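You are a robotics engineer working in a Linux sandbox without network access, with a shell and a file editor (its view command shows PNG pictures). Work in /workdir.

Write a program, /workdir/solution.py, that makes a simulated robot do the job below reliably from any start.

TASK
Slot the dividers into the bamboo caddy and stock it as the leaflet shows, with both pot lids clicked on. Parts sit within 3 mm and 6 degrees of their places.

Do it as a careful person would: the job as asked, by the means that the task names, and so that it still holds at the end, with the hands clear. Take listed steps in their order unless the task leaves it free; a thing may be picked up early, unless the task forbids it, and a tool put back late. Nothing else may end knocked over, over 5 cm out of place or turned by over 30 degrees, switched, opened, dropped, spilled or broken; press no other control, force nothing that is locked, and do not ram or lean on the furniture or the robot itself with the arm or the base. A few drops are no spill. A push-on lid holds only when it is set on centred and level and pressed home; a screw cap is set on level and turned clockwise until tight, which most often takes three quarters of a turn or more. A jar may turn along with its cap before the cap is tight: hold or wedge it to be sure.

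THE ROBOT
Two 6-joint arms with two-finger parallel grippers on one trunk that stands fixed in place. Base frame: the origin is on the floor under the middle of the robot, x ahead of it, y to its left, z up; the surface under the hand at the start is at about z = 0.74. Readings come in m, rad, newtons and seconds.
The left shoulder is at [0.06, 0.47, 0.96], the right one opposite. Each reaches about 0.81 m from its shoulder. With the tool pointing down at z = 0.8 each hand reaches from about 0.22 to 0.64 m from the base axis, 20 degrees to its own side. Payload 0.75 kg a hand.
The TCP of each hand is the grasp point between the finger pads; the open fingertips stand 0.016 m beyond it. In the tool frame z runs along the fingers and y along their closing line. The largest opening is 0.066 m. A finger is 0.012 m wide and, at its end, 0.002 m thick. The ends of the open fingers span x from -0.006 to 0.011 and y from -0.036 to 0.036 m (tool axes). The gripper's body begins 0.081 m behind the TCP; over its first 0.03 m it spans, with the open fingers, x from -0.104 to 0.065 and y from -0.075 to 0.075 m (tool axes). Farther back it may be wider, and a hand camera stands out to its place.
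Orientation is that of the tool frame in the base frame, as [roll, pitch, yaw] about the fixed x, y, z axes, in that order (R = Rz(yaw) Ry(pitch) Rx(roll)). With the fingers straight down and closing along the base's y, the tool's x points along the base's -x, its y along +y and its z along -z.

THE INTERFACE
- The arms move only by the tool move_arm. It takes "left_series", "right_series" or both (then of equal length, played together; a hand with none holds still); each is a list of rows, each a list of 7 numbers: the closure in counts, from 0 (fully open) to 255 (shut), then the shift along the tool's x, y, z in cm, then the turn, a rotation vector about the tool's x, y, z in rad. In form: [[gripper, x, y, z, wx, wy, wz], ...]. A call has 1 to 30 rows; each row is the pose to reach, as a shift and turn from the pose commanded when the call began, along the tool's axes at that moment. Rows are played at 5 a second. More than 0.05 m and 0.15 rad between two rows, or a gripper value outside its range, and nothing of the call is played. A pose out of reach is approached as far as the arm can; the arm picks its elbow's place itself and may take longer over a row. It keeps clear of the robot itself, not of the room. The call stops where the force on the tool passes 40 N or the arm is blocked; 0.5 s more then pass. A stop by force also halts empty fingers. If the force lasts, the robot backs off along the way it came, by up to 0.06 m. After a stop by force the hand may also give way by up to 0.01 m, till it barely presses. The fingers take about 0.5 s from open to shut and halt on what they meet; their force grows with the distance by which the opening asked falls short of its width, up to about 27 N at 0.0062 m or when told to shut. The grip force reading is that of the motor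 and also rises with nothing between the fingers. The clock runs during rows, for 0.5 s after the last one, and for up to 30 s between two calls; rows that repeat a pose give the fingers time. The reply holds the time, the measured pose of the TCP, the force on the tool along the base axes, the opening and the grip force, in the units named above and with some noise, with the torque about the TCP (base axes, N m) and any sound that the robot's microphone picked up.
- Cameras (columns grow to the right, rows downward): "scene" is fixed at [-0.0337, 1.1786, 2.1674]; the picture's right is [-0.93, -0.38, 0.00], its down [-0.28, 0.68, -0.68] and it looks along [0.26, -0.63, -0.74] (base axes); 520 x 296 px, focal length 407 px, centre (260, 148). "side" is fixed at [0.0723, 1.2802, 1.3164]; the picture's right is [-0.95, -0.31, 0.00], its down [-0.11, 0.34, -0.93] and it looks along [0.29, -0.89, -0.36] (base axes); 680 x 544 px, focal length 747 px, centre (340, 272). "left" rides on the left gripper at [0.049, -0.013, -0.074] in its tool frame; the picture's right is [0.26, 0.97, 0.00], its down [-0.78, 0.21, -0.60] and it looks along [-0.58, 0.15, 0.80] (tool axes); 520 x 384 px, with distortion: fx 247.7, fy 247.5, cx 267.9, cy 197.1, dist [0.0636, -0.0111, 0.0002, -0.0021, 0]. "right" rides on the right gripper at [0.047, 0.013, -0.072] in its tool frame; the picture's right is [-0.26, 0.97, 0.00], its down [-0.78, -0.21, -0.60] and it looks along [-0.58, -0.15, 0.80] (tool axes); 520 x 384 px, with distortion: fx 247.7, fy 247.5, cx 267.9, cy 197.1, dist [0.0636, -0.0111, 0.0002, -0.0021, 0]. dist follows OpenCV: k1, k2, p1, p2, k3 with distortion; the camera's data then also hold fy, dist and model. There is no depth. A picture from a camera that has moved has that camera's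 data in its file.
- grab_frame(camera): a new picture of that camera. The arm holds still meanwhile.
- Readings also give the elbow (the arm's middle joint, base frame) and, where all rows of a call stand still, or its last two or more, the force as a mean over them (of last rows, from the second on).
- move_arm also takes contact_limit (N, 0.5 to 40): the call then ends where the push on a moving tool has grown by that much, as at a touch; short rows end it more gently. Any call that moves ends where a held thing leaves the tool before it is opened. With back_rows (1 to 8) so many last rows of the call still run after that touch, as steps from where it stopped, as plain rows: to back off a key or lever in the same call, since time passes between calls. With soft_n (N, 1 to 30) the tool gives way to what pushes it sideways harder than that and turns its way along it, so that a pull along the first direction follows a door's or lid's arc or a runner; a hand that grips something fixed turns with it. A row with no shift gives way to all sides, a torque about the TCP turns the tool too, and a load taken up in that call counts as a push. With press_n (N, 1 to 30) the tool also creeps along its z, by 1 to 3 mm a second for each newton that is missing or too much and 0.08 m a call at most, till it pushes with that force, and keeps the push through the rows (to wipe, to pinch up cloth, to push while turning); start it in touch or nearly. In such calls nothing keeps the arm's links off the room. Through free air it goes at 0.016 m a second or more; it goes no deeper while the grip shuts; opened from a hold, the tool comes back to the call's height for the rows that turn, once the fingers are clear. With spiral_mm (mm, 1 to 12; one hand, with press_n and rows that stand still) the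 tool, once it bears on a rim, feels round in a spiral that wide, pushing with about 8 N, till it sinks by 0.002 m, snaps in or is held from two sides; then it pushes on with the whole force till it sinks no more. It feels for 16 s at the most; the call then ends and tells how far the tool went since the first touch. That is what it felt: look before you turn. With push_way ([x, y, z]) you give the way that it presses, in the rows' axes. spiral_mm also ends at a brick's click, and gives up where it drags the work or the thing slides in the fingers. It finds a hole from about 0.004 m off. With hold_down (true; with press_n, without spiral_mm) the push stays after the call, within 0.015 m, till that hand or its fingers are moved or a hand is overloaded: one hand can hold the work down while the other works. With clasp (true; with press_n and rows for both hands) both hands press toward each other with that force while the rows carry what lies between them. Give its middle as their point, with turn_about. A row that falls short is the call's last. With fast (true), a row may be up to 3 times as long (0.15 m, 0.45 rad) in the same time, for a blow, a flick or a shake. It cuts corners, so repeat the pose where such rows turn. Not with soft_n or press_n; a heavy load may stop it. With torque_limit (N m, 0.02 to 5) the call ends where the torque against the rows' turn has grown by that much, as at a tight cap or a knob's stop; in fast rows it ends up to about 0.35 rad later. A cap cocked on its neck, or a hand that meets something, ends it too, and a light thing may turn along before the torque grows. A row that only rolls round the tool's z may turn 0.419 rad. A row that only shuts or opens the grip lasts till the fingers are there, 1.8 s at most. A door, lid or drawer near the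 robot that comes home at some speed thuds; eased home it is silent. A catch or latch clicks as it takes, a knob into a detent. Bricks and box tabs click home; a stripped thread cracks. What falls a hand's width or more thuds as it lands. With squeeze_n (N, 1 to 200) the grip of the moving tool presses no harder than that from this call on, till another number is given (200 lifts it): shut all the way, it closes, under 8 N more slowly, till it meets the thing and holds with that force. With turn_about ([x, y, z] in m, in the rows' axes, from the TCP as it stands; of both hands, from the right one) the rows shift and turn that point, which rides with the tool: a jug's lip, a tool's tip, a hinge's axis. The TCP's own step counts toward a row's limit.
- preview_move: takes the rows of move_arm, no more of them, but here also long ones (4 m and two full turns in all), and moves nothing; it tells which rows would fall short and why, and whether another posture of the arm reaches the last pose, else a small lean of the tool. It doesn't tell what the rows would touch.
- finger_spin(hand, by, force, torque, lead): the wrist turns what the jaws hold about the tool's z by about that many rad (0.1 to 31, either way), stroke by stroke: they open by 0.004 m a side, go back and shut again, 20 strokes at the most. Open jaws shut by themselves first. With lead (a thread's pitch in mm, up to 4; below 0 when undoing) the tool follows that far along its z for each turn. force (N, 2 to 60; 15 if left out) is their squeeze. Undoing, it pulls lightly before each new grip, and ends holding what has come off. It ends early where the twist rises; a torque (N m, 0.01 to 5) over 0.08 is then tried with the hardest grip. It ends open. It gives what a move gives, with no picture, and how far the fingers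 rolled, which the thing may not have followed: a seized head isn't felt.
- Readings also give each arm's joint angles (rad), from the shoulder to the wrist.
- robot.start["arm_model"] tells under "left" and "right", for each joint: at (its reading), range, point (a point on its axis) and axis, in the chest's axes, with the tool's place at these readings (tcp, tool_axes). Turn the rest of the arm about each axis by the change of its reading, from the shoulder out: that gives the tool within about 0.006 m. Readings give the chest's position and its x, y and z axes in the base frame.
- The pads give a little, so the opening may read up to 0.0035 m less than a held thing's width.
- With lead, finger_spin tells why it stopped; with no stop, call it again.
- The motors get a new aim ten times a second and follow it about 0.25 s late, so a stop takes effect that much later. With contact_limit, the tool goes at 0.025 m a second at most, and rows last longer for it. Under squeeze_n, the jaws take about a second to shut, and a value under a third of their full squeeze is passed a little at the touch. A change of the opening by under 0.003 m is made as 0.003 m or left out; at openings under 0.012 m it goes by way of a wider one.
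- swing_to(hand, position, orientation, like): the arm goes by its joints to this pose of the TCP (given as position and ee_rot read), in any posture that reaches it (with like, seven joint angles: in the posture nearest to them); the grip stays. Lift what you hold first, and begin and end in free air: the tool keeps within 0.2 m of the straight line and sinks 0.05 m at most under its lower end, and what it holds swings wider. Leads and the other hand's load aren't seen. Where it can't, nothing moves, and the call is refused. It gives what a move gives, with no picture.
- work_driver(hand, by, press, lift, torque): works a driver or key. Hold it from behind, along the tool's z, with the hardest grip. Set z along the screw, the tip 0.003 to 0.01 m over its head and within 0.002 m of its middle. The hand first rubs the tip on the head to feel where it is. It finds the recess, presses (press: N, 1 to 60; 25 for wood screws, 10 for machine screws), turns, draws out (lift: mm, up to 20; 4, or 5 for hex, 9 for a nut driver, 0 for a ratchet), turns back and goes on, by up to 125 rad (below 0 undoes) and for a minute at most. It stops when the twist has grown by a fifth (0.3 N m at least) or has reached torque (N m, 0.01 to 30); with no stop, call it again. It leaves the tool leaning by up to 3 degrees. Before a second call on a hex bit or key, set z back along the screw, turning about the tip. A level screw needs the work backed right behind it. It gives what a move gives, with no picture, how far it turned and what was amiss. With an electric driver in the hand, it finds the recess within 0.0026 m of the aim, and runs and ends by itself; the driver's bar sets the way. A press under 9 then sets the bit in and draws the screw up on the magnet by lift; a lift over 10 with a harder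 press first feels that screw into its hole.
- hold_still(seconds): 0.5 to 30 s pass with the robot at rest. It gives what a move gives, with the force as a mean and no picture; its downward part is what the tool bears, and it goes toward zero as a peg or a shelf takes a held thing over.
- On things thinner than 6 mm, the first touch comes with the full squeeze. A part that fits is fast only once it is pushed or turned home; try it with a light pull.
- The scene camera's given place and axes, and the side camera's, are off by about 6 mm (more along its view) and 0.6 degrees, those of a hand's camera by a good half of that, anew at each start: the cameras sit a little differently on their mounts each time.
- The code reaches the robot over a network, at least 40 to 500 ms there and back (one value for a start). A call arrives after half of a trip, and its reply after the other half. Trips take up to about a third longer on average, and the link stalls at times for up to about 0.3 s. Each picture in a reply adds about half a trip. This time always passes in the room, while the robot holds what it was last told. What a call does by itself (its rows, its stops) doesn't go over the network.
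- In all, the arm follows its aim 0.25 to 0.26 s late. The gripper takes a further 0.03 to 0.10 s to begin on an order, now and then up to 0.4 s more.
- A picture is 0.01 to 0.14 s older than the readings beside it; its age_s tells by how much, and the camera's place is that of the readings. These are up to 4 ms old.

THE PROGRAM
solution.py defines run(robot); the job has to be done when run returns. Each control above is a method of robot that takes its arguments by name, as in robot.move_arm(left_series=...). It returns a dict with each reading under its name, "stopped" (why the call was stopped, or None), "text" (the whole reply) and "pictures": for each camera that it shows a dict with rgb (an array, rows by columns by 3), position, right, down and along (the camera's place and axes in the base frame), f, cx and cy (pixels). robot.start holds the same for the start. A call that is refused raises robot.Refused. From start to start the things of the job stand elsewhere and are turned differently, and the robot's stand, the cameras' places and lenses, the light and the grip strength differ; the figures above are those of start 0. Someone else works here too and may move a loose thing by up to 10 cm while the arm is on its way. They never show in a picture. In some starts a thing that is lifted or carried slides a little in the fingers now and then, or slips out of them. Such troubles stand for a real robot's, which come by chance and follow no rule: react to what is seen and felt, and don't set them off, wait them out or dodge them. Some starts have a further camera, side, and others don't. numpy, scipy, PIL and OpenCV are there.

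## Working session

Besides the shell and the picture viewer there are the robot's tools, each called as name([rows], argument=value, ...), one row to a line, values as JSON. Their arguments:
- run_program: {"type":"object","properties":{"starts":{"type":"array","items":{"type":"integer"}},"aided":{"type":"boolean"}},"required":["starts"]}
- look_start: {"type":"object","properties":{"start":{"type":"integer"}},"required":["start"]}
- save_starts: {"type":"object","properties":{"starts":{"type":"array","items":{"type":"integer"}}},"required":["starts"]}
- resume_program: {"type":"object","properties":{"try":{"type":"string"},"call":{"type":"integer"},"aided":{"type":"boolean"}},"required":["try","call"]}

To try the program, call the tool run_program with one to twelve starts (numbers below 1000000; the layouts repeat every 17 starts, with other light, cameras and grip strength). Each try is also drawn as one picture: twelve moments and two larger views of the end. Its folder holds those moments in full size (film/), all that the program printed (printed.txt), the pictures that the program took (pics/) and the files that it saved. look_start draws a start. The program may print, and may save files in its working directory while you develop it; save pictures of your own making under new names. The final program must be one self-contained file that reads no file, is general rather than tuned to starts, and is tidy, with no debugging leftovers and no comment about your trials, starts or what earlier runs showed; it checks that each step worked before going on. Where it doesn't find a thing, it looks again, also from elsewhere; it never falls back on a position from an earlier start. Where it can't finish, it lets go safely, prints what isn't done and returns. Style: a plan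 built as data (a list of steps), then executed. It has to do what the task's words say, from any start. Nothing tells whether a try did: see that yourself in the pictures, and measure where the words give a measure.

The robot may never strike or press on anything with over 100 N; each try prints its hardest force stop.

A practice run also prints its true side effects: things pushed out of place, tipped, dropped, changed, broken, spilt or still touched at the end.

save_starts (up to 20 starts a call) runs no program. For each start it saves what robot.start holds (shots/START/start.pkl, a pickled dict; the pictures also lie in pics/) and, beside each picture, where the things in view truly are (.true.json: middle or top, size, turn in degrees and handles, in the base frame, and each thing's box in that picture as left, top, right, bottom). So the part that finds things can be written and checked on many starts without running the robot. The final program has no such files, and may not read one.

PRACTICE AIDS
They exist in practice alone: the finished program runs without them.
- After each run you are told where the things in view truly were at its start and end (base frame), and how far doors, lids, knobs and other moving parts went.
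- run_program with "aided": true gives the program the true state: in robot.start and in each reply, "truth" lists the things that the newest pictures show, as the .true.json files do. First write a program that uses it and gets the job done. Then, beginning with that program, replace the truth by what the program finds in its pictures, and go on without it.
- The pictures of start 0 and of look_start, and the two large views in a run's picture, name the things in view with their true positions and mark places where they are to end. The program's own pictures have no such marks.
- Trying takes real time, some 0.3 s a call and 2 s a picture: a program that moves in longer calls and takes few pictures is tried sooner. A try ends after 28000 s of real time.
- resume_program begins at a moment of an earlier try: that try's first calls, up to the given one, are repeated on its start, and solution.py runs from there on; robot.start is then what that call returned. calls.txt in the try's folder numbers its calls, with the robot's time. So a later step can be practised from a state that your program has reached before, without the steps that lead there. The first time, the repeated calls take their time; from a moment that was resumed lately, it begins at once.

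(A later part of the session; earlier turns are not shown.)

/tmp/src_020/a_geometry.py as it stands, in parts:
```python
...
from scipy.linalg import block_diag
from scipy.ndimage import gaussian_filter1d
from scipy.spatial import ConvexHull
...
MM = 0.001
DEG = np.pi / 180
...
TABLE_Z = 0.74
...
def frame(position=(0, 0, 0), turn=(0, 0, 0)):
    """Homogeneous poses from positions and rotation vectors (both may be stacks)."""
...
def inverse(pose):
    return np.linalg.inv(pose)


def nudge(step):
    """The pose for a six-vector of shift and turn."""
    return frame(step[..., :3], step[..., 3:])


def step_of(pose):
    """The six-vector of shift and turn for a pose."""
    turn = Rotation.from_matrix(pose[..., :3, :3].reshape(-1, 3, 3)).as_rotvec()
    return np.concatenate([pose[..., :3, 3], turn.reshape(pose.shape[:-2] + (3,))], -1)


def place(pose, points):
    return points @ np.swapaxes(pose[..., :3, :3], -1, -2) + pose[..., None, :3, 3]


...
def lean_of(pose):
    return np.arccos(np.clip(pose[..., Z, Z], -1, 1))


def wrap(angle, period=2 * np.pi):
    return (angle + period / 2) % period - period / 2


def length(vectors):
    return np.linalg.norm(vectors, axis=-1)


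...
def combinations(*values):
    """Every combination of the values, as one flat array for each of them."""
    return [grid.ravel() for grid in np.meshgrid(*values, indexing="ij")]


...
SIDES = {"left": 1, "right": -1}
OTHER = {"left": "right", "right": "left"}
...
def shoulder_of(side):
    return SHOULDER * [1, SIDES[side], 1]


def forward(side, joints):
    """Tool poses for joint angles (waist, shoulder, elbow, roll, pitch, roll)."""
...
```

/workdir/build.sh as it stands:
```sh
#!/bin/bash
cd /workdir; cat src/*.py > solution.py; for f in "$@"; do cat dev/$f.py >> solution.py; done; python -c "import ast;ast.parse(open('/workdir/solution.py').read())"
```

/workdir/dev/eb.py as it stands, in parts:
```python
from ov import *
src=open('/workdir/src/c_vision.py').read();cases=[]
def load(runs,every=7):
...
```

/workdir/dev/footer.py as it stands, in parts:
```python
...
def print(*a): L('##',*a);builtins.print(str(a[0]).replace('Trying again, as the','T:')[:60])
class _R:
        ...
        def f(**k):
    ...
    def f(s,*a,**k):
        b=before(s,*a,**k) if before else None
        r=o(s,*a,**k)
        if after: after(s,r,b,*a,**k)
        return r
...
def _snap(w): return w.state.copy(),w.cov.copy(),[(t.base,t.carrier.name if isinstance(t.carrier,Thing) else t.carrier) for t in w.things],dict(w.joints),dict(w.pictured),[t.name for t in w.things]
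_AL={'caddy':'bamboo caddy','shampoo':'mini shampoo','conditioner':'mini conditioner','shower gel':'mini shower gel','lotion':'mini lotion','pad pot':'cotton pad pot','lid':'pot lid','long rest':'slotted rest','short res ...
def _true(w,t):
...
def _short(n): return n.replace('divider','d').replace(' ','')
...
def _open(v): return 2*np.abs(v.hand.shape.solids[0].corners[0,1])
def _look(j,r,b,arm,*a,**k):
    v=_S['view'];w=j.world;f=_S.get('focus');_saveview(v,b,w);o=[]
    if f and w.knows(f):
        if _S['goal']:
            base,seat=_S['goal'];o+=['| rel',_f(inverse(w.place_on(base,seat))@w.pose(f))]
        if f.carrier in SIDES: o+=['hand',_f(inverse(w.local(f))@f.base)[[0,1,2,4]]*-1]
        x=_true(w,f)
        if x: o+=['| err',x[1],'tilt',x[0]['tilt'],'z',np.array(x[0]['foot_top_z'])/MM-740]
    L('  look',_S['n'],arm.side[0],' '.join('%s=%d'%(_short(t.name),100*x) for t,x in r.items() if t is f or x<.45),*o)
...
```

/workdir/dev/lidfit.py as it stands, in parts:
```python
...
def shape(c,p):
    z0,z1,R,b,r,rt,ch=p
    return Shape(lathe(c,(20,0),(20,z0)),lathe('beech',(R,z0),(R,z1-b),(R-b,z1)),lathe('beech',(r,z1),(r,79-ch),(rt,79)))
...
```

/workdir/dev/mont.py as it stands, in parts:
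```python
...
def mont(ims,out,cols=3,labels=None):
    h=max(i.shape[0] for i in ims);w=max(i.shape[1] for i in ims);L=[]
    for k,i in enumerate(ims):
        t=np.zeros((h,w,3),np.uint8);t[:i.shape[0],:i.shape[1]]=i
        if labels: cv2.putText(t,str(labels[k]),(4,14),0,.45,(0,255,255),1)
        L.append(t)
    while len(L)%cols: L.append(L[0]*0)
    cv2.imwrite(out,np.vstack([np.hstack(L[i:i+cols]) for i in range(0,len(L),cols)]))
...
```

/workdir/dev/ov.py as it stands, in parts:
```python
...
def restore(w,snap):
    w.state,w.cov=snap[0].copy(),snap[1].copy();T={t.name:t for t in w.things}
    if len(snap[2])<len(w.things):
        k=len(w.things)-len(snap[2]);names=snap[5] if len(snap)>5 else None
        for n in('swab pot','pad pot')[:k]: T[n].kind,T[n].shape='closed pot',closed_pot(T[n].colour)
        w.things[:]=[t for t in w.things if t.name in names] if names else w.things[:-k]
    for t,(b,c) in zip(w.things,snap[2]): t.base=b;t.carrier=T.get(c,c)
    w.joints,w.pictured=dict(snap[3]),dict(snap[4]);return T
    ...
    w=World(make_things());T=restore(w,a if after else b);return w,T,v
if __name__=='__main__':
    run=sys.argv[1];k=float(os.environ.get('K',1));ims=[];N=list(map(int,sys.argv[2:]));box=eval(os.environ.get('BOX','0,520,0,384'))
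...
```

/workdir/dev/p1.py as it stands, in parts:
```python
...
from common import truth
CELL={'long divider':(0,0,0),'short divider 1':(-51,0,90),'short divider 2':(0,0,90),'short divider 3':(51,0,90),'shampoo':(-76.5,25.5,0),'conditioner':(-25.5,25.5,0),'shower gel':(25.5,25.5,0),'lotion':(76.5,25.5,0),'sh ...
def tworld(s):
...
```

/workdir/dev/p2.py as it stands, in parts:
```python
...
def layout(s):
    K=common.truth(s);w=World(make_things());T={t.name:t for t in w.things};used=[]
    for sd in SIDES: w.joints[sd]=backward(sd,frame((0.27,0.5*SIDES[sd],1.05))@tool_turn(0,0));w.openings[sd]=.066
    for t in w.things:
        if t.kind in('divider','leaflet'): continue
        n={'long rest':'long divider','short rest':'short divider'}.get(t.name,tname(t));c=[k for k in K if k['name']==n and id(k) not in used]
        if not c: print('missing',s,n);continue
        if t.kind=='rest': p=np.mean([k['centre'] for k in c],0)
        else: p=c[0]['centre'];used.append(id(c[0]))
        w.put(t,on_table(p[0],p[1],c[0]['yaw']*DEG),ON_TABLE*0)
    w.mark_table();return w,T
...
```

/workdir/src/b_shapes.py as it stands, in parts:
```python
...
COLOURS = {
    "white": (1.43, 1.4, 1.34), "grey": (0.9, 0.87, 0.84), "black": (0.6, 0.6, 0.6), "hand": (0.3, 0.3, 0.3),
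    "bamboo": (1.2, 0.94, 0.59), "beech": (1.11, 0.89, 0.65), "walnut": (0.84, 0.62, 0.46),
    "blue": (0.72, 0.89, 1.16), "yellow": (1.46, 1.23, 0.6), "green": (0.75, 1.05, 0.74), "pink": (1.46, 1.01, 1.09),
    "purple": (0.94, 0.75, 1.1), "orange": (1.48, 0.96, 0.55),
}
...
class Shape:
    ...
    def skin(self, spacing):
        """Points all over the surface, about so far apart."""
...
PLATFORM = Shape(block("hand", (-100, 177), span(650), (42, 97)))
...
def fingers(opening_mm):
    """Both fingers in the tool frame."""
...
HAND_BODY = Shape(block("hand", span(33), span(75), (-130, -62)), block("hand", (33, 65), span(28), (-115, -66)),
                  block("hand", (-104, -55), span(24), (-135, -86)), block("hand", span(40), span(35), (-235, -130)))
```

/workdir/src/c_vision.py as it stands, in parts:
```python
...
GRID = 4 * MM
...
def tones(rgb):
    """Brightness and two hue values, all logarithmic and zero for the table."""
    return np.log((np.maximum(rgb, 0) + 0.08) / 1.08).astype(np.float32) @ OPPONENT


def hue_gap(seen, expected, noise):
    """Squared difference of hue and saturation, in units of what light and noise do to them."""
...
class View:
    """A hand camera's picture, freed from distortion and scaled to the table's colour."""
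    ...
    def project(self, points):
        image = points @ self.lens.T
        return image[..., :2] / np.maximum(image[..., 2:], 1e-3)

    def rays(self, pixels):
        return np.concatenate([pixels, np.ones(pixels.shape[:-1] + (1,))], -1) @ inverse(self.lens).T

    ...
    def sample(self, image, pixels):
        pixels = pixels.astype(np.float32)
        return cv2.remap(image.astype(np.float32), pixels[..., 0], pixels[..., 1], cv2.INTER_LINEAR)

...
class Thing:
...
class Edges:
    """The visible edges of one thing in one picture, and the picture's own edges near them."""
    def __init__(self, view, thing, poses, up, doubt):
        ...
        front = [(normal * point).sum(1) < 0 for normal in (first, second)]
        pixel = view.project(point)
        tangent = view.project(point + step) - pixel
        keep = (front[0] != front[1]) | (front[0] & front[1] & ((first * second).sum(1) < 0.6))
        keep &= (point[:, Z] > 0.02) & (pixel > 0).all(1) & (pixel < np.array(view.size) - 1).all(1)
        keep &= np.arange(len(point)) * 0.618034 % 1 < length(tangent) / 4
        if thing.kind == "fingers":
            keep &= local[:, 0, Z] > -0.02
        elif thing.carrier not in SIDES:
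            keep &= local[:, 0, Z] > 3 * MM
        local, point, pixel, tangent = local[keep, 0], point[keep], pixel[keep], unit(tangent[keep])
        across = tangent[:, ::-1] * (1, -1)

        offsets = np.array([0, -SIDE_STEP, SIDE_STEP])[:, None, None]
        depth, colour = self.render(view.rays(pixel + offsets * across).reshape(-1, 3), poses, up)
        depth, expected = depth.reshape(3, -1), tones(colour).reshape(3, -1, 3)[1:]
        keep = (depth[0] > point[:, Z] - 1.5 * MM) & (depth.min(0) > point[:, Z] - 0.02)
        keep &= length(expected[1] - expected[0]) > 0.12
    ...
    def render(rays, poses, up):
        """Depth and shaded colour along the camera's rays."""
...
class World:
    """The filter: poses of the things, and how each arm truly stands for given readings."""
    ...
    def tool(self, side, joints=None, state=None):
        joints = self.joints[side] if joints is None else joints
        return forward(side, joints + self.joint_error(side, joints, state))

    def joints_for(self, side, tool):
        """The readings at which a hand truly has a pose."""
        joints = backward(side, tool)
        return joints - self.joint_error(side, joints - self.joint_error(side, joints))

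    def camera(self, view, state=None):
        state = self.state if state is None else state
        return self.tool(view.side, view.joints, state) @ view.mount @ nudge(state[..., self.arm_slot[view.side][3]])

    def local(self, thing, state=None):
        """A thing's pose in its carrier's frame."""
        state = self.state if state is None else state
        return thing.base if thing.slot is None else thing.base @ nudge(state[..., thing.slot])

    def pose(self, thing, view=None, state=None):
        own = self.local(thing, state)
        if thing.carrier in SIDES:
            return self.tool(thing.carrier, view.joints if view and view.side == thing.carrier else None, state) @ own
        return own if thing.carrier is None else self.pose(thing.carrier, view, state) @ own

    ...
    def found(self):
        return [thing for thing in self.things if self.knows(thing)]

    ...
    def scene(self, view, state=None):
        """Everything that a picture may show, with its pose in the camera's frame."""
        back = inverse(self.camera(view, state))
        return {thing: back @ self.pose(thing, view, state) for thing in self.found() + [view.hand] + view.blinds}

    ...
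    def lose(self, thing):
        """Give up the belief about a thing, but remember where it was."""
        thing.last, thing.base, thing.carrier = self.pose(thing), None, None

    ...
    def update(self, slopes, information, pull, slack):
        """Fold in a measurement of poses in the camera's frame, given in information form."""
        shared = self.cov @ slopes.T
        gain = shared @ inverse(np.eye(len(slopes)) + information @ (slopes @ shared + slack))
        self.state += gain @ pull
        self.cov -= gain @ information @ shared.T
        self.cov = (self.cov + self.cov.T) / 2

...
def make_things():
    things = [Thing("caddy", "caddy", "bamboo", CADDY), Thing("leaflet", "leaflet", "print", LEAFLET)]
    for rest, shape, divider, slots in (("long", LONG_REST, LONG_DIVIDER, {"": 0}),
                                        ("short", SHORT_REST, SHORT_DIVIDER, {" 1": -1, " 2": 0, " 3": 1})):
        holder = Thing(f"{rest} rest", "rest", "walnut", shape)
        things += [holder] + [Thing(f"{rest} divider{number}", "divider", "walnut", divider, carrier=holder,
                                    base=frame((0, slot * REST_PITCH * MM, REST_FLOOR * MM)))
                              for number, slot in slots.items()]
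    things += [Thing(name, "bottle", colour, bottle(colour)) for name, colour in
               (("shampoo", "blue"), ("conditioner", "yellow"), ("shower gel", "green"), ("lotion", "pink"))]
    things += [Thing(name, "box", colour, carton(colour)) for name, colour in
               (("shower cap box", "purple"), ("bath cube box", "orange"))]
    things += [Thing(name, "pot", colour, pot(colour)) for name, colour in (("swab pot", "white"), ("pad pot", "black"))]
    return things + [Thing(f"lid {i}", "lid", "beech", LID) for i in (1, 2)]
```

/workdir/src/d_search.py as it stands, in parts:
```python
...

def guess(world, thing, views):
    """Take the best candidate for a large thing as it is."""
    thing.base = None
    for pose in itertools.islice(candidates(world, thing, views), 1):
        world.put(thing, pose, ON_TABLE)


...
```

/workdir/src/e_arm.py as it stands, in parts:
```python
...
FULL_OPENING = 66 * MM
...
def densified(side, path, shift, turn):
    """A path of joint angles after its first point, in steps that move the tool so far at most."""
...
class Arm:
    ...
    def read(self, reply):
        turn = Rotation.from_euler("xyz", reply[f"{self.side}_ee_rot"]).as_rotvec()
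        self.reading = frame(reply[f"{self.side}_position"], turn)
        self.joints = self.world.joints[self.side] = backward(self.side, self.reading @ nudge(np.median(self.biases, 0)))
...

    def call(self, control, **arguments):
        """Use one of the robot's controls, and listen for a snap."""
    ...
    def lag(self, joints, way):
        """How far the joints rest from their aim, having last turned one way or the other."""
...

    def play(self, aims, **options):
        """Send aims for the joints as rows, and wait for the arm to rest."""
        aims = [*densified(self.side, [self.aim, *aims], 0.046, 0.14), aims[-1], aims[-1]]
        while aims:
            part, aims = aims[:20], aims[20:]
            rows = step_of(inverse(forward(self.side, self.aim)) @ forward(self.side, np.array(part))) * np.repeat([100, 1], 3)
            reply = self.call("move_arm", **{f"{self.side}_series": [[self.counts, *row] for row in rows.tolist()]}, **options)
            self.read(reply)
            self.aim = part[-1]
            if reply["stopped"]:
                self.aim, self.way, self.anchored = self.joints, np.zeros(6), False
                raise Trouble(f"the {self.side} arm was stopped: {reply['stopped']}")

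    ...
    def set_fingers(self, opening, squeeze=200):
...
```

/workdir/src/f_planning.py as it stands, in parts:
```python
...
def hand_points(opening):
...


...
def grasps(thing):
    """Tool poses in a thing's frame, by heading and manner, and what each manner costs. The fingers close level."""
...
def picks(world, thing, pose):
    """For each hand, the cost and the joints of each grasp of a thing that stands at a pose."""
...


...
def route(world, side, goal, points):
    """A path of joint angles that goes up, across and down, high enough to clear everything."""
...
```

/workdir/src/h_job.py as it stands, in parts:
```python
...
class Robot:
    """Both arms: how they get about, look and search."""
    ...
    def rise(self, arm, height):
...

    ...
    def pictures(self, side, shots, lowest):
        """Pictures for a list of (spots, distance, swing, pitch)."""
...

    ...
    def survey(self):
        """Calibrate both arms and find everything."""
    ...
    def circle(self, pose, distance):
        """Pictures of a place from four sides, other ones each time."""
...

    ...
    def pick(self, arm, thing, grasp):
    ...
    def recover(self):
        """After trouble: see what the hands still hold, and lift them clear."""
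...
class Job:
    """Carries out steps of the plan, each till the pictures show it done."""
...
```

View /workdir/pics/b.png

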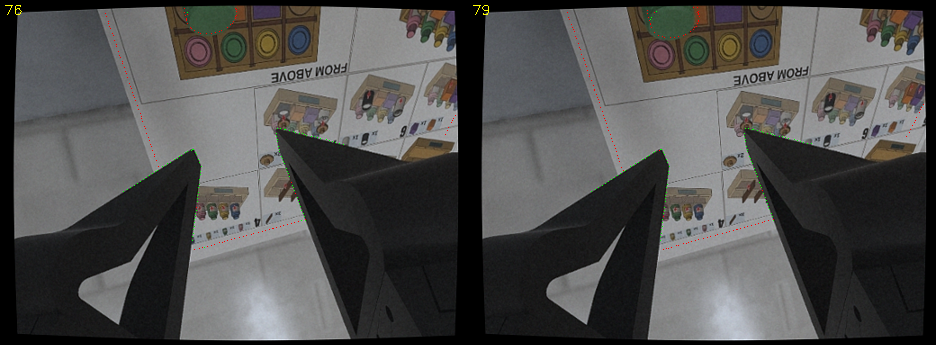

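View /workdir/pics/a.png

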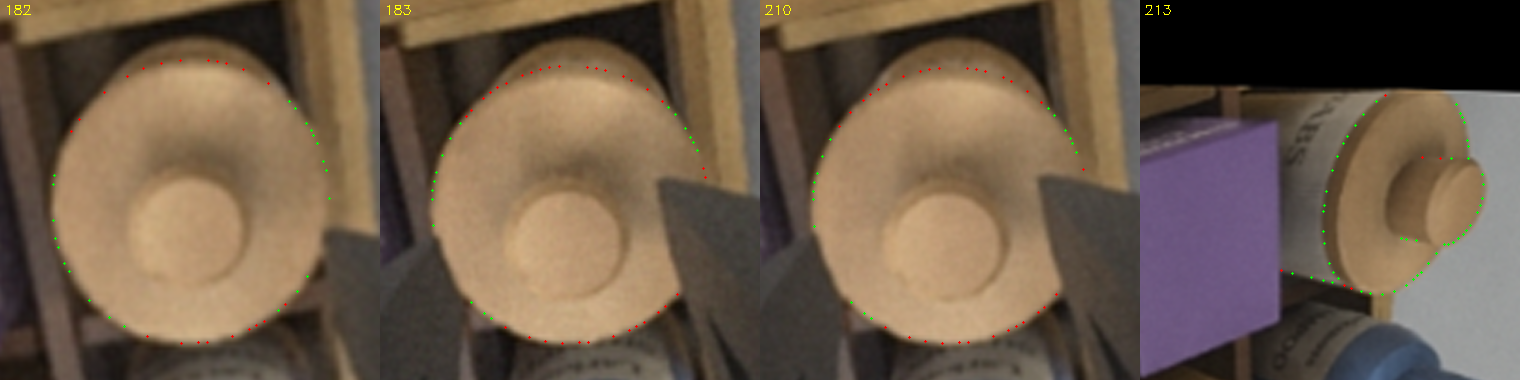

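```bash
cd /workdir && python - <<'EOF'
import json,glob
k=json.load(open(glob.glob('shots/3/pics/*scene.true.json')[0]));k=k['things'] if isinstance(k,dict) else k
print(k[1]);print(k[5])
EOF
cat > dev/drops.py <<'EOF'

# ======== data collection: drop things on purpose and picture them
def _run(robot):
    job=Job(Robot(robot));R=job.robot;w=job.world;R.survey();rng=np.random.default_rng(int(abs(w.pose(R.caddy)[0,3])*1e6));os.makedirs('fall',exist_ok=True)
    names=['long divider','short divider 1','short divider 3','shampoo','shower gel','shower cap box','bath cube box','swab pot','pad pot','lid 1','lid 2']
    for n in names:
        t=R.named[n]
        try:
            ways=picks(w,t,w.pose(t));side=min(ways,key=lambda s:ways[s][0].min());c=ways[side][0];g=grasps(t)[0][np.unravel_index(c.argmin(),c.shape)];arm=R.arms[side]
            R.pick(arm,t,g);R.rise(arm,.02)
            goal=w.tool(side).copy();goal[:2,3]=w.pose(R.caddy)[:2,3]*.6+.4*goal[:2,3];goal[2,3]=.83+t.shape.height
            pts=np.concatenate([hand_points(arm.opening),place(w.local(t),t.shape.skin(8*MM))])
            path=densified(side,[arm.joints,*route(w,side,w.joints_for(side,goal),pts)],.02,.06);k=int(rng.integers(2,min(10,len(path)-1)))
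            aims=[j-arm.lag(j,np.sign(j-i)) for i,j in zip([arm.joints,*path],path)][:k+3]
            rows=step_of(inverse(forward(side,arm.aim))@forward(side,np.array(aims)))*np.repeat([100,1],3)
            r=arm.call('move_arm',**{side+'_series':[[255 if i<k else 60,*x] for i,x in enumerate(rows.tolist())]});arm.read(r);arm.aim=aims[-1];arm.counts=60
            w.lose(t);R.rise(arm,.04);arm.set_fingers(FULL_OPENING)
            V=R.circle(t.last,.33);K=_S['truth'];K=K['things'] if isinstance(K,dict) else K;nm=n.rstrip(' 123')
            known=[place(w.pose(o),o.shape.middle[None])[0] for o in w.found()]
            c=[x for x in K if x['name']==_AL.get(nm,nm) and min(length(np.array(known)-x['centre']))>.015]
            c=min(c,key=lambda x:length(np.array(x['centre'])-t.last[:3,3])) if c else None
            if c:
                spot=np.array(c['centre']);s=min(SIDES,key=lambda s:length(spot-shoulder_of(s)))
                V+=R.pictures(s,[(spot,.22,x,40*DEG) for x in sorted(wrap(next(R.swings)*DEG) for _ in range(4))],.89)
            D=[]
            for v in V: d=dict(v.__dict__);d['rgb']=v.rgb.astype(np.float16);d['hand']=_open(v);d['blinds']=[b.base for b in v.blinds]+[w.openings[OTHER[v.side]]];D.append(d)
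            pickle.dump((n,D,_snap(w),t.last,c,K),open('fall/%s.pkl'%_short(n),'wb'))
            builtins.print(_short(n),'h%d'%((t.last[2,3]-.74)/MM),c and 'tilt %d z%s d%d'%(c['tilt'],(np.array(c['foot_top_z'])/MM-740).round().astype(int),length(c['centre'][:2]-t.last[:2,3])/MM))
        except Trouble as e: builtins.print(n,str(e)[:50]);R.recover()
EOF
./build.sh footer drops
```

```text
{'name': 'long divider', 'centre': [0.314, 0.016, 0.764], 'size': [0.205, 0.005, 0.036], 'yaw': -84.0, 'tilt': 0, 'foot_top_z': [0.746, 0.782], 'box': [269, 140, 300, 183]}
{'name': 'mini shampoo', 'centre': [0.389, -0.202, 0.785], 'size': [0.038, 0.038, 0.09], 'yaw': -69.0, 'tilt': 0, 'foot_top_z': [0.74, 0.83], 'box': [236, 113, 247, 135]}
```

run_program(starts=[2,5,9], aided=true)

```text
start 2: the program ran to its end; ended at 858 s after 408 calls; force stops 0; side effects: none; picture: runs/022_start2/film.png
truly, at the start (base frame, m): bamboo caddy middle [0.327, -0.036, 0.762], turned 90.0 degrees; long divider middle [0.213, -0.028, 0.764], turned -86.0 degrees; short divider middle [0.239, 0.172, 0.764], turned -106.0 degrees; short divider middle [0.278, 0.161, 0.764], turned -106.0 degrees; short divider middle [0.316, 0.15, 0.764], turned -106.0 degrees; mini shampoo middle [0.206, -0.173, 0.785], turned -157.0 degrees; mini conditioner middle [0.479, -0.235, 0.785], turned -17.0 degrees; mini shower gel middle [0.328, -0.426, 0.785], turned -161.0 degrees; mini lotion middle [0.28, -0.237, 0.785], turned -170.0 degrees; swab pot middle [0.506, 0.373, 0.769], turned 62.0 degrees; cotton pad pot middle [0.333, 0.411, 0.769], turned 93.0 degrees; shower cap box middle [0.506, -0.104, 0.77], turned 121.0 degrees; bath cube box middle [0.353, -0.205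, 0.77], turned 30.0 degrees; pot lid middle [0.414, 0.21, 0.754], turned -16.0 degrees; pot lid middle [0.509, 0.092, 0.754], turned -112.0 degrees; slotted rest middle [0.278, 0.161, 0.748], turned -106.0 degrees
truly, at the end (base frame, m): bamboo caddy middle [0.327, -0.036, 0.762], turned 90.0 degrees; long divider middle [0.18, -0.031, 0.746], turned -85.0 degrees; short divider middle [0.253, 0.138, 0.764], turned -107.0 degrees; short divider middle [0.276, 0.161, 0.764], turned -107.0 degrees; short divider middle [0.339, 0.143, 0.75], turned -107.0 degrees; mini shampoo middle [0.238, -0.227, 0.758], turned -160.0 degrees; mini conditioner middle [0.479, -0.235, 0.785], turned -17.0 degrees; mini shower gel middle [0.282, -0.378, 0.758], turned -147.0 degrees; mini lotion middle [0.284, -0.239, 0.785], turned -166.0 degrees; swab pot middle [0.499, 0.334, 0.769], turned 62.0 degrees; cotton pad pot middle [0.343, 0.407, 0.769], turned 93.0 degrees; shower cap box middle [0.47, -0.088, 0.77], turned 122.0 degrees; bath cube box middle [0.341, -0.27, 0.77], turned 33.0 degrees; pot lid middle [0.409, 0.213, 0.754], turned -16.0 degrees; pot lid middle [0.496, 0.103, 0.754], turned -112.0 degrees; slotted rest middle [0.276, 0.161, 0.748], turned -107.0 degrees
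longd h121 tilt 102 z[ 0 12] d30
shortd1 h118 tilt 118 z[ 0 21] d24
shortd3 h125 tilt 0 z[ 6 42] d51
shampoo h153 tilt 91 z[-8 44] d78
showergel h120 tilt 91 z[-8 44] d59
showercapbox h117 tilt 0 z[ 0 60] d55
bath cube box the bath cube box isn't where it was
swabpot h121 tilt 0 z[ 0 58] d63
padpot h118 tilt 0 z[ 0 58] d8
lid1 h113 tilt 0 z[ 0 28] d19
lid2 h122 tilt 0 z[ 0 28] d24
calls 408 clock 857.8 cpu 44 wall 505

start 5: the program ran to its end; ended at 969 s after 445 calls; force stops 0; side effects: caddy pot was dropped, not set down; caddy mini was dropped, not set down; caddy box was dropped, not set down; caddy pot was dropped, not set down; picture: runs/022_start5/film.png
truly, at the start (base frame, m): bamboo caddy middle [0.409, 0.08, 0.762], turned -90.0 degrees; long divider middle [0.218, 0.014, 0.764], turned -82.0 degrees; short divider middle [0.249, 0.365, 0.764], turned -116.0 degrees; short divider middle [0.285, 0.348, 0.764], turned -116.0 degrees; short divider middle [0.321, 0.33, 0.764], turned -116.0 degrees; mini shampoo middle [0.314, -0.335, 0.785], turned -9.0 degrees; mini conditioner middle [0.369, -0.077, 0.785], turned -70.0 degrees; mini shower gel middle [0.518, 0.048, 0.785], turned 13.0 degrees; mini lotion middle [0.441, -0.14, 0.785], turned 171.0 degrees; swab pot middle [0.539, 0.155, 0.769], turned 53.0 degrees; cotton pad pot middle [0.29, 0.15, 0.769], turned -83.0 degrees; shower cap box middle [0.507, -0.065, 0.77], turned -179.0 degrees; bath cube box middle [0.397, -0.221, 0.77], turned 85.0 degrees; pot lid middle [0.476, 0.31, 0.754], turned 150.0 degrees; pot lid middle [0.536, 0.233, 0.754], turned 176.0 degrees; slotted rest middle [0.218, 0.014, 0.748], turned -82.0 degrees
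truly, at the end (base frame, m): bamboo caddy middle [0.41, 0.08, 0.762], turned -90.0 degrees; long divider middle [0.264, 0.041, 0.742], turned -69.0 degrees; short divider middle [0.225, 0.385, 0.747], turned -113.0 degrees; short divider middle [0.287, 0.347, 0.764], turned -116.0 degrees; short divider middle [0.333, 0.316, 0.764], turned -116.0 degrees; mini shampoo middle [0.225, -0.275, 0.758], turned -74.0 degrees; mini conditioner middle [0.369, -0.077, 0.785], turned -70.0 degrees; mini shower gel middle [0.536, 0.045, 0.758], turned 83.0 degrees; mini lotion middle [0.441, -0.14, 0.785], turned 171.0 degrees; swab pot middle [0.532, 0.156, 0.769], turned 53.0 degrees; cotton pad pot middle [0.281, 0.13, 0.769], turned -114.0 degrees; shower cap box middle [0.499, -0.073, 0.77], turned -178.0 degrees; bath cube box middle [0.411, -0.195, 0.77], turned 85.0 degrees; pot lid middle [0.49, 0.315, 0.754], turned 150.0 degrees; pot lid middle [0.529, 0.201, 0.754], turned 176.0 degrees; leaflet middle [0.723, 0.108, 0.873], turned -98.0 degrees
longd h119 tilt 0 z[ 0 36] d54
shortd1 h123 tilt 0 z[ 6 42] d60
shortd3 h124 tilt 0 z[ 6 42] d62
shampoo h159 tilt 91 z[-8 44] d113
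showergel h89 tilt 91 z[-8 44] d79
showercapbox h121 tilt 0 z[ 0 60] d10
bathcubebox h123 tilt 0 z[ 0 60] d40
swabpot h121 tilt 0 z[ 0 58] d46
padpot h104 tilt 0 z[ 0 58] d87
lid1 h121 tilt 0 z[ 0 28] d61
lid2 h118 tilt 0 z[ 0 28] d70
calls 445 clock 968.8 cpu 46 wall 561

start 9: the program ran to its end; ended at 1145 s after 447 calls; force stops 0; side effects: caddy box is still touched; picture: runs/022_start9/film.png
truly, at the start (base frame, m): bamboo caddy middle [0.415, 0.154, 0.762], turned -95.0 degrees; long divider middle [0.229, 0.132, 0.764], turned -87.0 degrees; short divider middle [0.268, 0.362, 0.764], turned -92.0 degrees; short divider middle [0.308, 0.361, 0.764], turned -92.0 degrees; short divider middle [0.348, 0.359, 0.764], turned -92.0 degrees; mini shampoo middle [0.388, -0.123, 0.785], turned -76.0 degrees; mini conditioner middle [0.28, -0.208, 0.785], turned -95.0 degrees; mini shower gel middle [0.325, -0.298, 0.785], turned 55.0 degrees; mini lotion middle [0.545, 0.204, 0.785], turned -46.0 degrees; swab pot middle [0.493, 0.485, 0.769], turned 117.0 degrees; cotton pad pot middle [0.279, 0.564, 0.769], turned 71.0 degrees; shower cap box middle [0.28, -0.015, 0.77], turned 128.0 degrees; bath cube box middle [0.489, -0.183, 0.77], turned -149.0 degrees; pot lid middle [0.322, 0.491, 0.754], turned -44.0 degrees; pot lid middle [0.518, 0.34, 0.754], turned -175.0 degrees; slotted rest middle [0.229, 0.132, 0.748], turned -87.0 degrees
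truly, at the end (base frame, m): bamboo caddy middle [0.415, 0.154, 0.762], turned -95.0 degrees; long divider middle [0.228, 0.123, 0.764], turned -88.0 degrees; short divider middle [0.292, 0.335, 0.764], turned -92.0 degrees; short divider middle [0.307, 0.361, 0.764], turned -92.0 degrees; short divider middle [0.347, 0.359, 0.764], turned -92.0 degrees; mini shampoo middle [0.467, -0.065, 0.758], turned 174.0 degrees; mini conditioner middle [0.28, -0.208, 0.785], turned -95.0 degrees; mini shower gel middle [0.335, -0.293, 0.785], turned 47.0 degrees; mini lotion middle [0.545, 0.204, 0.785], turned -46.0 degrees; swab pot middle [0.436, 0.54, 0.76], turned 50.0 degrees; cotton pad pot middle [0.285, 0.562, 0.769], turned 71.0 degrees; shower cap box middle [0.265, 0.011, 0.776], turned 145.0 degrees; bath cube box middle [0.239, -0.553, 1.015], turned 165.0 degrees; pot lid middle [0.301, 0.525, 0.754], turned 96.0 degrees; pot lid middle [0.469, 0.342, 0.754], turned -7.0 degrees; slotted rest middle [0.307, 0.361, 0.748], turned -92.0 degrees
longd h121 tilt 0 z[ 6 42] d34
shortd1 h122 tilt 0 z[ 6 42] d55
shortd3 h127 tilt 0 z[ 6 42] d52
shampoo h123 tilt 91 z[-8 44] d93
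shower gel the fingers missed the shower gel
showercapbox h114 tilt 42 z[ 0 71] d58
bath cube box the right arm refused: row 5 steps farther than a 
swabpot h116 tilt 90 z[-6 46] d123
padpot h116 tilt 0 z[ 0 58] d14
lid1 h116 tilt 130 z[-11  40] d39
lid2 h120 tilt 130 z[-12  41] d67
calls 446 clock 1144.2 cpu 44 wall 724
```

```bash
cd /workdir/dev && cat > fl.py <<'EOF'
from ov import *
def mkview(d):
    v=View.__new__(View);v.__dict__.update(d);v.rgb=v.rgb.astype(np.float32)
    v.hand=Thing("fingers","fingers","hand",fingers(round(d['hand']/MM,1)),base=np.eye(4),carrier=v.side)
    B=d['blinds'];v.blinds=[Thing('robot','robot','hand',sh,base=x) for sh,x in zip((PLATFORM,HAND_BODY,fingers(round(B[3]/MM))),B)];return v
def fall(key):
    s,n=key.split(':');name,D,snap,last,c,K=pickle.load(open(f'/workdir/runs/022_start{s}/fall/{n}.pkl','rb'))
    w=World(make_things());T=restore(w,snap);t=T[name];t.last=last;return w,T,t,[mkview(d) for d in D],c
KEYS=[f.split('start')[1].replace('/fall/',':')[:-4] for f in sorted(glob.glob('/workdir/runs/022_start*/fall/*.pkl'))]
if __name__=='__main__':
    ims=[]
    for k in sys.argv[1:]:
        w,T,t,V,c=fall(k);v=V[-2];p=v.project(place(inverse(w.camera(v)),np.array([c['centre']])))[0].astype(int)
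        im=np.pad(np.clip(v.rgb[...,::-1]*130,0,255).astype(np.uint8),((200,200),(200,200),(0,0)))[p[1]+110:p[1]+290,p[0]+90:p[0]+310];ims.append(cv2.resize(im,None,fx=1.7,fy=1.7,interpolation=cv2.INTER_CUBIC))
    mont(ims,'/workdir/pics/a.png',4,sys.argv[1:])
EOF
python fl.py 2:longd 2:shortd1 5:longd 9:shortd1 9:showercapbox 9:swabpot 9:lid1 5:showergel
```

```text
(no output)
```

View /workdir/pics/a.png

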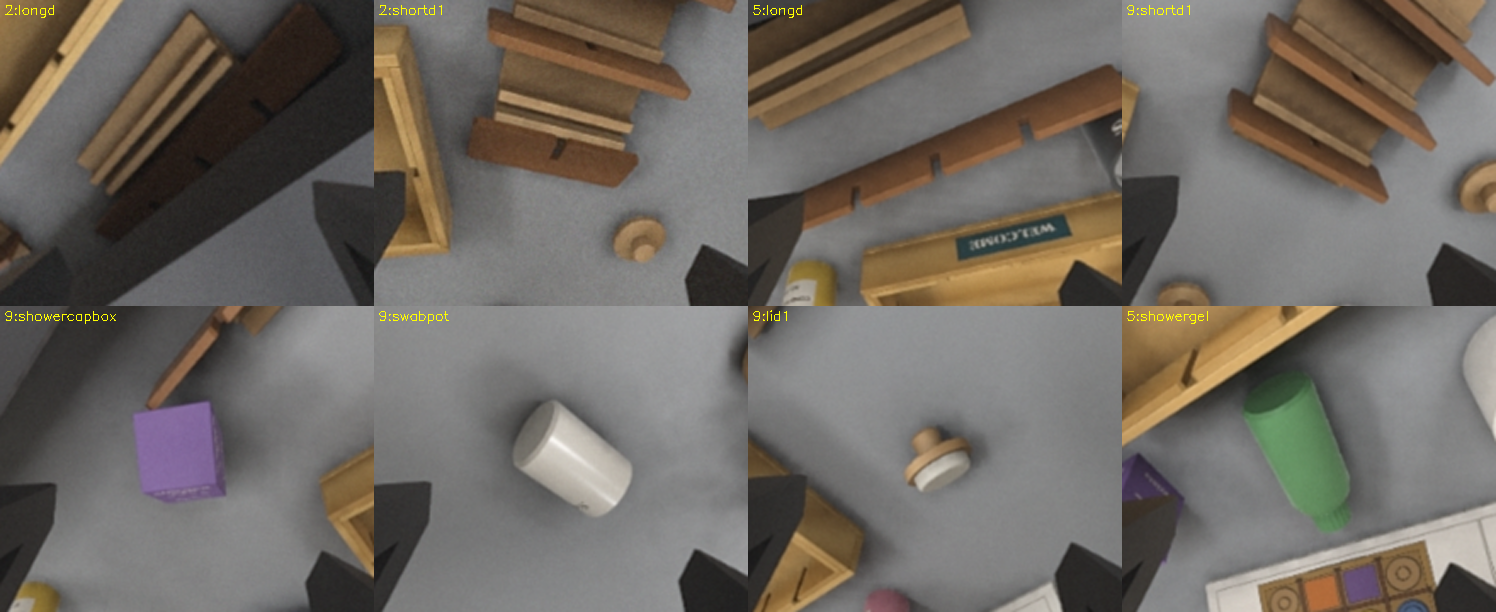

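```bash
cd /workdir && python - <<'EOF'
def sub(f,a,b):
    s=open(f).read();assert s.count(a)==1,(f,a,s.count(a));open(f,'w').write(s.replace(a,b))
sub('src/c_vision.py','''        elif thing.carrier not in SIDES:
            keep &= local''','''        elif thing.carrier not in SIDES and up @ pose[:3, Z] > 0.9:
            keep &= local''')
sub('src/d_search.py','''def guess(world, thing, views):''','''def unexplained(world, colour, view, points):
    """How much more a picture looks like a colour at some points than like what is known there, and how well it sees them."""
    camera, pixels = world.camera(view), np.stack(np.meshgrid(*[np.arange(0, n, 2) for n in view.size]), -1)
    depth, known = Edges.render(view.rays(pixels.reshape(-1, 2)), world.scene(view), camera[Z, :3])
    seen = tones(cv2.GaussianBlur(view.rgb, (0, 0), 0.8)[::2, ::2])
    likeness = []
    for expected in (tones(0.85 * np.array(COLOURS[colour])), tones(known).reshape(seen.shape)):
        brighter = seen[..., 0] - expected[..., 0]
        likeness.append(np.exp(-0.2 * (hue_gap(seen, expected, 0.025) + (brighter / np.where(brighter > 0, 0.17, 0.3)) ** 2)))
    depth = np.minimum(depth, 9).reshape(seen.shape[:2]) * view.framed[::2, ::2]
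    points = place(inverse(camera), points)
    image = view.sample(np.dstack([likeness[0] - likeness[1], depth]), view.project(points) / 2)
    return image[..., 0], (image[..., 1] > np.maximum(points[..., Z] - 2 * MM, 0.03)) / length(points) ** 2


def fallen_poses(world, thing, views, around):
    """Poses of any attitude near a spot, at which a thing covers most of what is unexplained; the best first."""
    size, corner = (101, 101, 36), np.array([around[X] - 50 * GRID, around[Y] - 50 * GRID, TABLE_Z - 2 * GRID])
    cells = corner + GRID * np.column_stack(combinations(*map(np.arange, size))).reshape(size[0], -1, 3)
    signs, weights = np.moveaxis([unexplained(world, thing.colour, view, cells) for view in views], 1, 0)
    volume = ((signs * weights).sum(0) - 1) / (weights.sum(0) + 8)
    volume[cells[..., Z] < TABLE_Z - MM] = -1
    volume, cells, points = volume.reshape(size), cells.reshape(-1, 3), thing.shape.skin(thing.shape.radius / 6) - thing.shape.middle

    def worth(poses):
        spots = (place(poses, points) - corner) / GRID
        return map_coordinates(volume, np.moveaxis(spots, -1, 0), order=1, cval=-0.3).mean(-1) - poses[..., Z, 3]

    chance = np.random.default_rng(0)
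    odds = np.maximum(gaussian_filter(volume, 1.5).ravel(), 1e-3) ** 4
    poses = frame(chance.choice(cells, 8000, p=odds / odds.sum()), Rotation.random(8000, chance).as_rotvec())
    poses = poses[np.argsort(-worth(poses))[:60]]
    for stride in np.geomspace(8 * MM, 0.5 * MM, 40):
        steps = stride * chance.normal(size=(30, len(poses), 6)) / np.append(np.ones(3), turning_radii(points))
        tried = np.concatenate([[poses], poses @ nudge(steps * (chance.random(steps.shape) < 0.5))])
        poses = tried[worth(tried).argmax(0), np.arange(len(poses))]
    order = np.argsort(-worth(poses))
    return poses[order] @ frame(-thing.shape.middle), worth(poses)[order] + poses[order, Z, 3], volume


def turning_radii(points):
    """How far some points lie from each axis."""
    return np.sqrt((points ** 2).mean(0).sum() - (points ** 2).mean(0))


def guess(world, thing, views):''')
sub('src/a_geometry.py','from scipy.ndimage import gaussian_filter1d','from scipy.ndimage import gaussian_filter, gaussian_filter1d, map_coordinates')
EOF
cd dev && cat > fl2.py <<'EOF'
from fl import *
def err(t,p,c): return '%3d/%3d'%(lean_of(p)/DEG,c['tilt'])+' d%4.1f'%(length(place(p,t.shape.middle[None])[0]-c['centre'])/MM)
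ims=[];K=sys.argv[1:] or KEYS
for k in K:
    w,T,t,V,c=fall(k);t0=time.time()
    P,S,vol=fallen_poses(w,t,V,t.last[:3,3]);P4,S4,_=fallen_poses(w,t,V[:4],t.last[:3,3])
    print('%-16s'%k,'8v',err(t,P[0],c),'s%.2f'%S[0],'| 4v',err(t,P4[0],c),'s%.2f'%S4[0],'%.0fs'%(time.time()-t0),flush=True)
    ims.append(cv2.resize(np.clip(128+128*vol[:,:,3:].max(2),0,255).astype(np.uint8)[...,None].repeat(3,2),None,fx=1.8,fy=1.8))
mont(ims,'/workdir/pics/a.png',8,K)
EOF
python fl2.py
```

```text
2:lid1           8v   0/  0 d 8.0 s0.65 | 4v 126/  0 d 3.5 s0.58 6s
2:lid2           8v  13/  0 d147.6 s0.63 | 4v 131/  0 d142.0 s0.57 6s
2:longd          8v 174/102 d15.1 s0.16 | 4v 178/102 d16.7 s0.10 3s
2:padpot         8v  89/  0 d148.8 s0.19 | 4v  86/  0 d147.8 s0.14 5s
2:shampoo        8v  89/ 91 d 7.0 s0.29 | 4v  94/ 91 d 7.8 s0.24 5s
2:shortd1        8v 135/118 d 8.8 s0.58 | 4v 157/118 d 9.8 s0.50 4s
2:shortd3        8v 132/  0 d88.9 s0.56 | 4v 162/  0 d85.7 s0.51 3s
2:showercapbox   8v 178/  0 d 8.0 s0.60 | 4v 176/  0 d 7.2 s0.56 7s
2:showergel      8v  90/ 91 d 6.7 s0.50 | 4v  90/ 91 d 7.1 s0.42 5s
2:swabpot        8v 177/  0 d 6.9 s0.40 | 4v   6/  0 d 6.4 s0.33 6s
5:bathcubebox    8v 178/  0 d 2.4 s0.50 | 4v 179/  0 d 2.2 s0.41 7s
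5:lid1           8v   0/  0 d 4.3 s0.60 | 4v 132/  0 d 6.0 s0.51 6s
5:lid2           8v   0/  0 d 4.9 s0.61 | 4v 128/  0 d 3.6 s0.60 7s
5:longd          8v   0/  0 d 5.1 s0.44 | 4v   0/  0 d 1.5 s0.32 4s
5:padpot         8v  90/  0 d194.4 s0.37 | 4v  90/  0 d194.2 s0.26 6s
5:shampoo        8v  94/ 91 d 1.6 s0.50 | 4v 100/ 91 d 1.3 s0.42 5s
5:shortd1        8v   0/  0 d 6.0 s0.39 | 4v 175/  0 d 6.4 s0.33 3s
5:shortd3        8v 135/  0 d122.6 s0.56 | 4v 171/  0 d125.5 s0.50 3s
5:showercapbox   8v 179/  0 d 2.9 s0.67 | 4v 179/  0 d 2.9 s0.60 6s
5:showergel      8v  94/ 91 d 2.4 s0.60 | 4v  96/ 91 d 2.4 s0.51 5s
5:swabpot        8v 176/  0 d 4.8 s0.42 | 4v 175/  0 d 4.7 s0.38 6s
9:lid1           8v  79/130 d212.8 s0.38 | 4v  79/130 d213.5 s0.31 6s
9:lid2           8v  91/130 d178.1 s0.29 | 4v  91/130 d11.6 s0.16 5s
9:longd          8v 177/  0 d 1.0 s0.30 | 4v   7/  0 d 5.3 s0.23 3s
9:padpot         8v  89/  0 d167.1 s0.39 | 4v  90/  0 d166.2 s0.38 5s
9:shampoo        8v  93/ 91 d 1.5 s0.55 | 4v  90/ 91 d 2.0 s0.31 5s
9:shortd1        8v  50/  0 d232.5 s0.34 | 4v  11/  0 d 3.7 s0.24 3s
9:shortd3        8v  20/  0 d182.2 s0.34 | 4v   3/  0 d202.9 s0.29 3s
9:showercapbox   8v 141/ 42 d 3.0 s0.61 | 4v 147/ 42 d 1.9 s0.54 6s
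9:swabpot        8v  89/ 90 d 5.2 s0.43 | 4v  90/ 90 d 6.9 s0.28 6s
```

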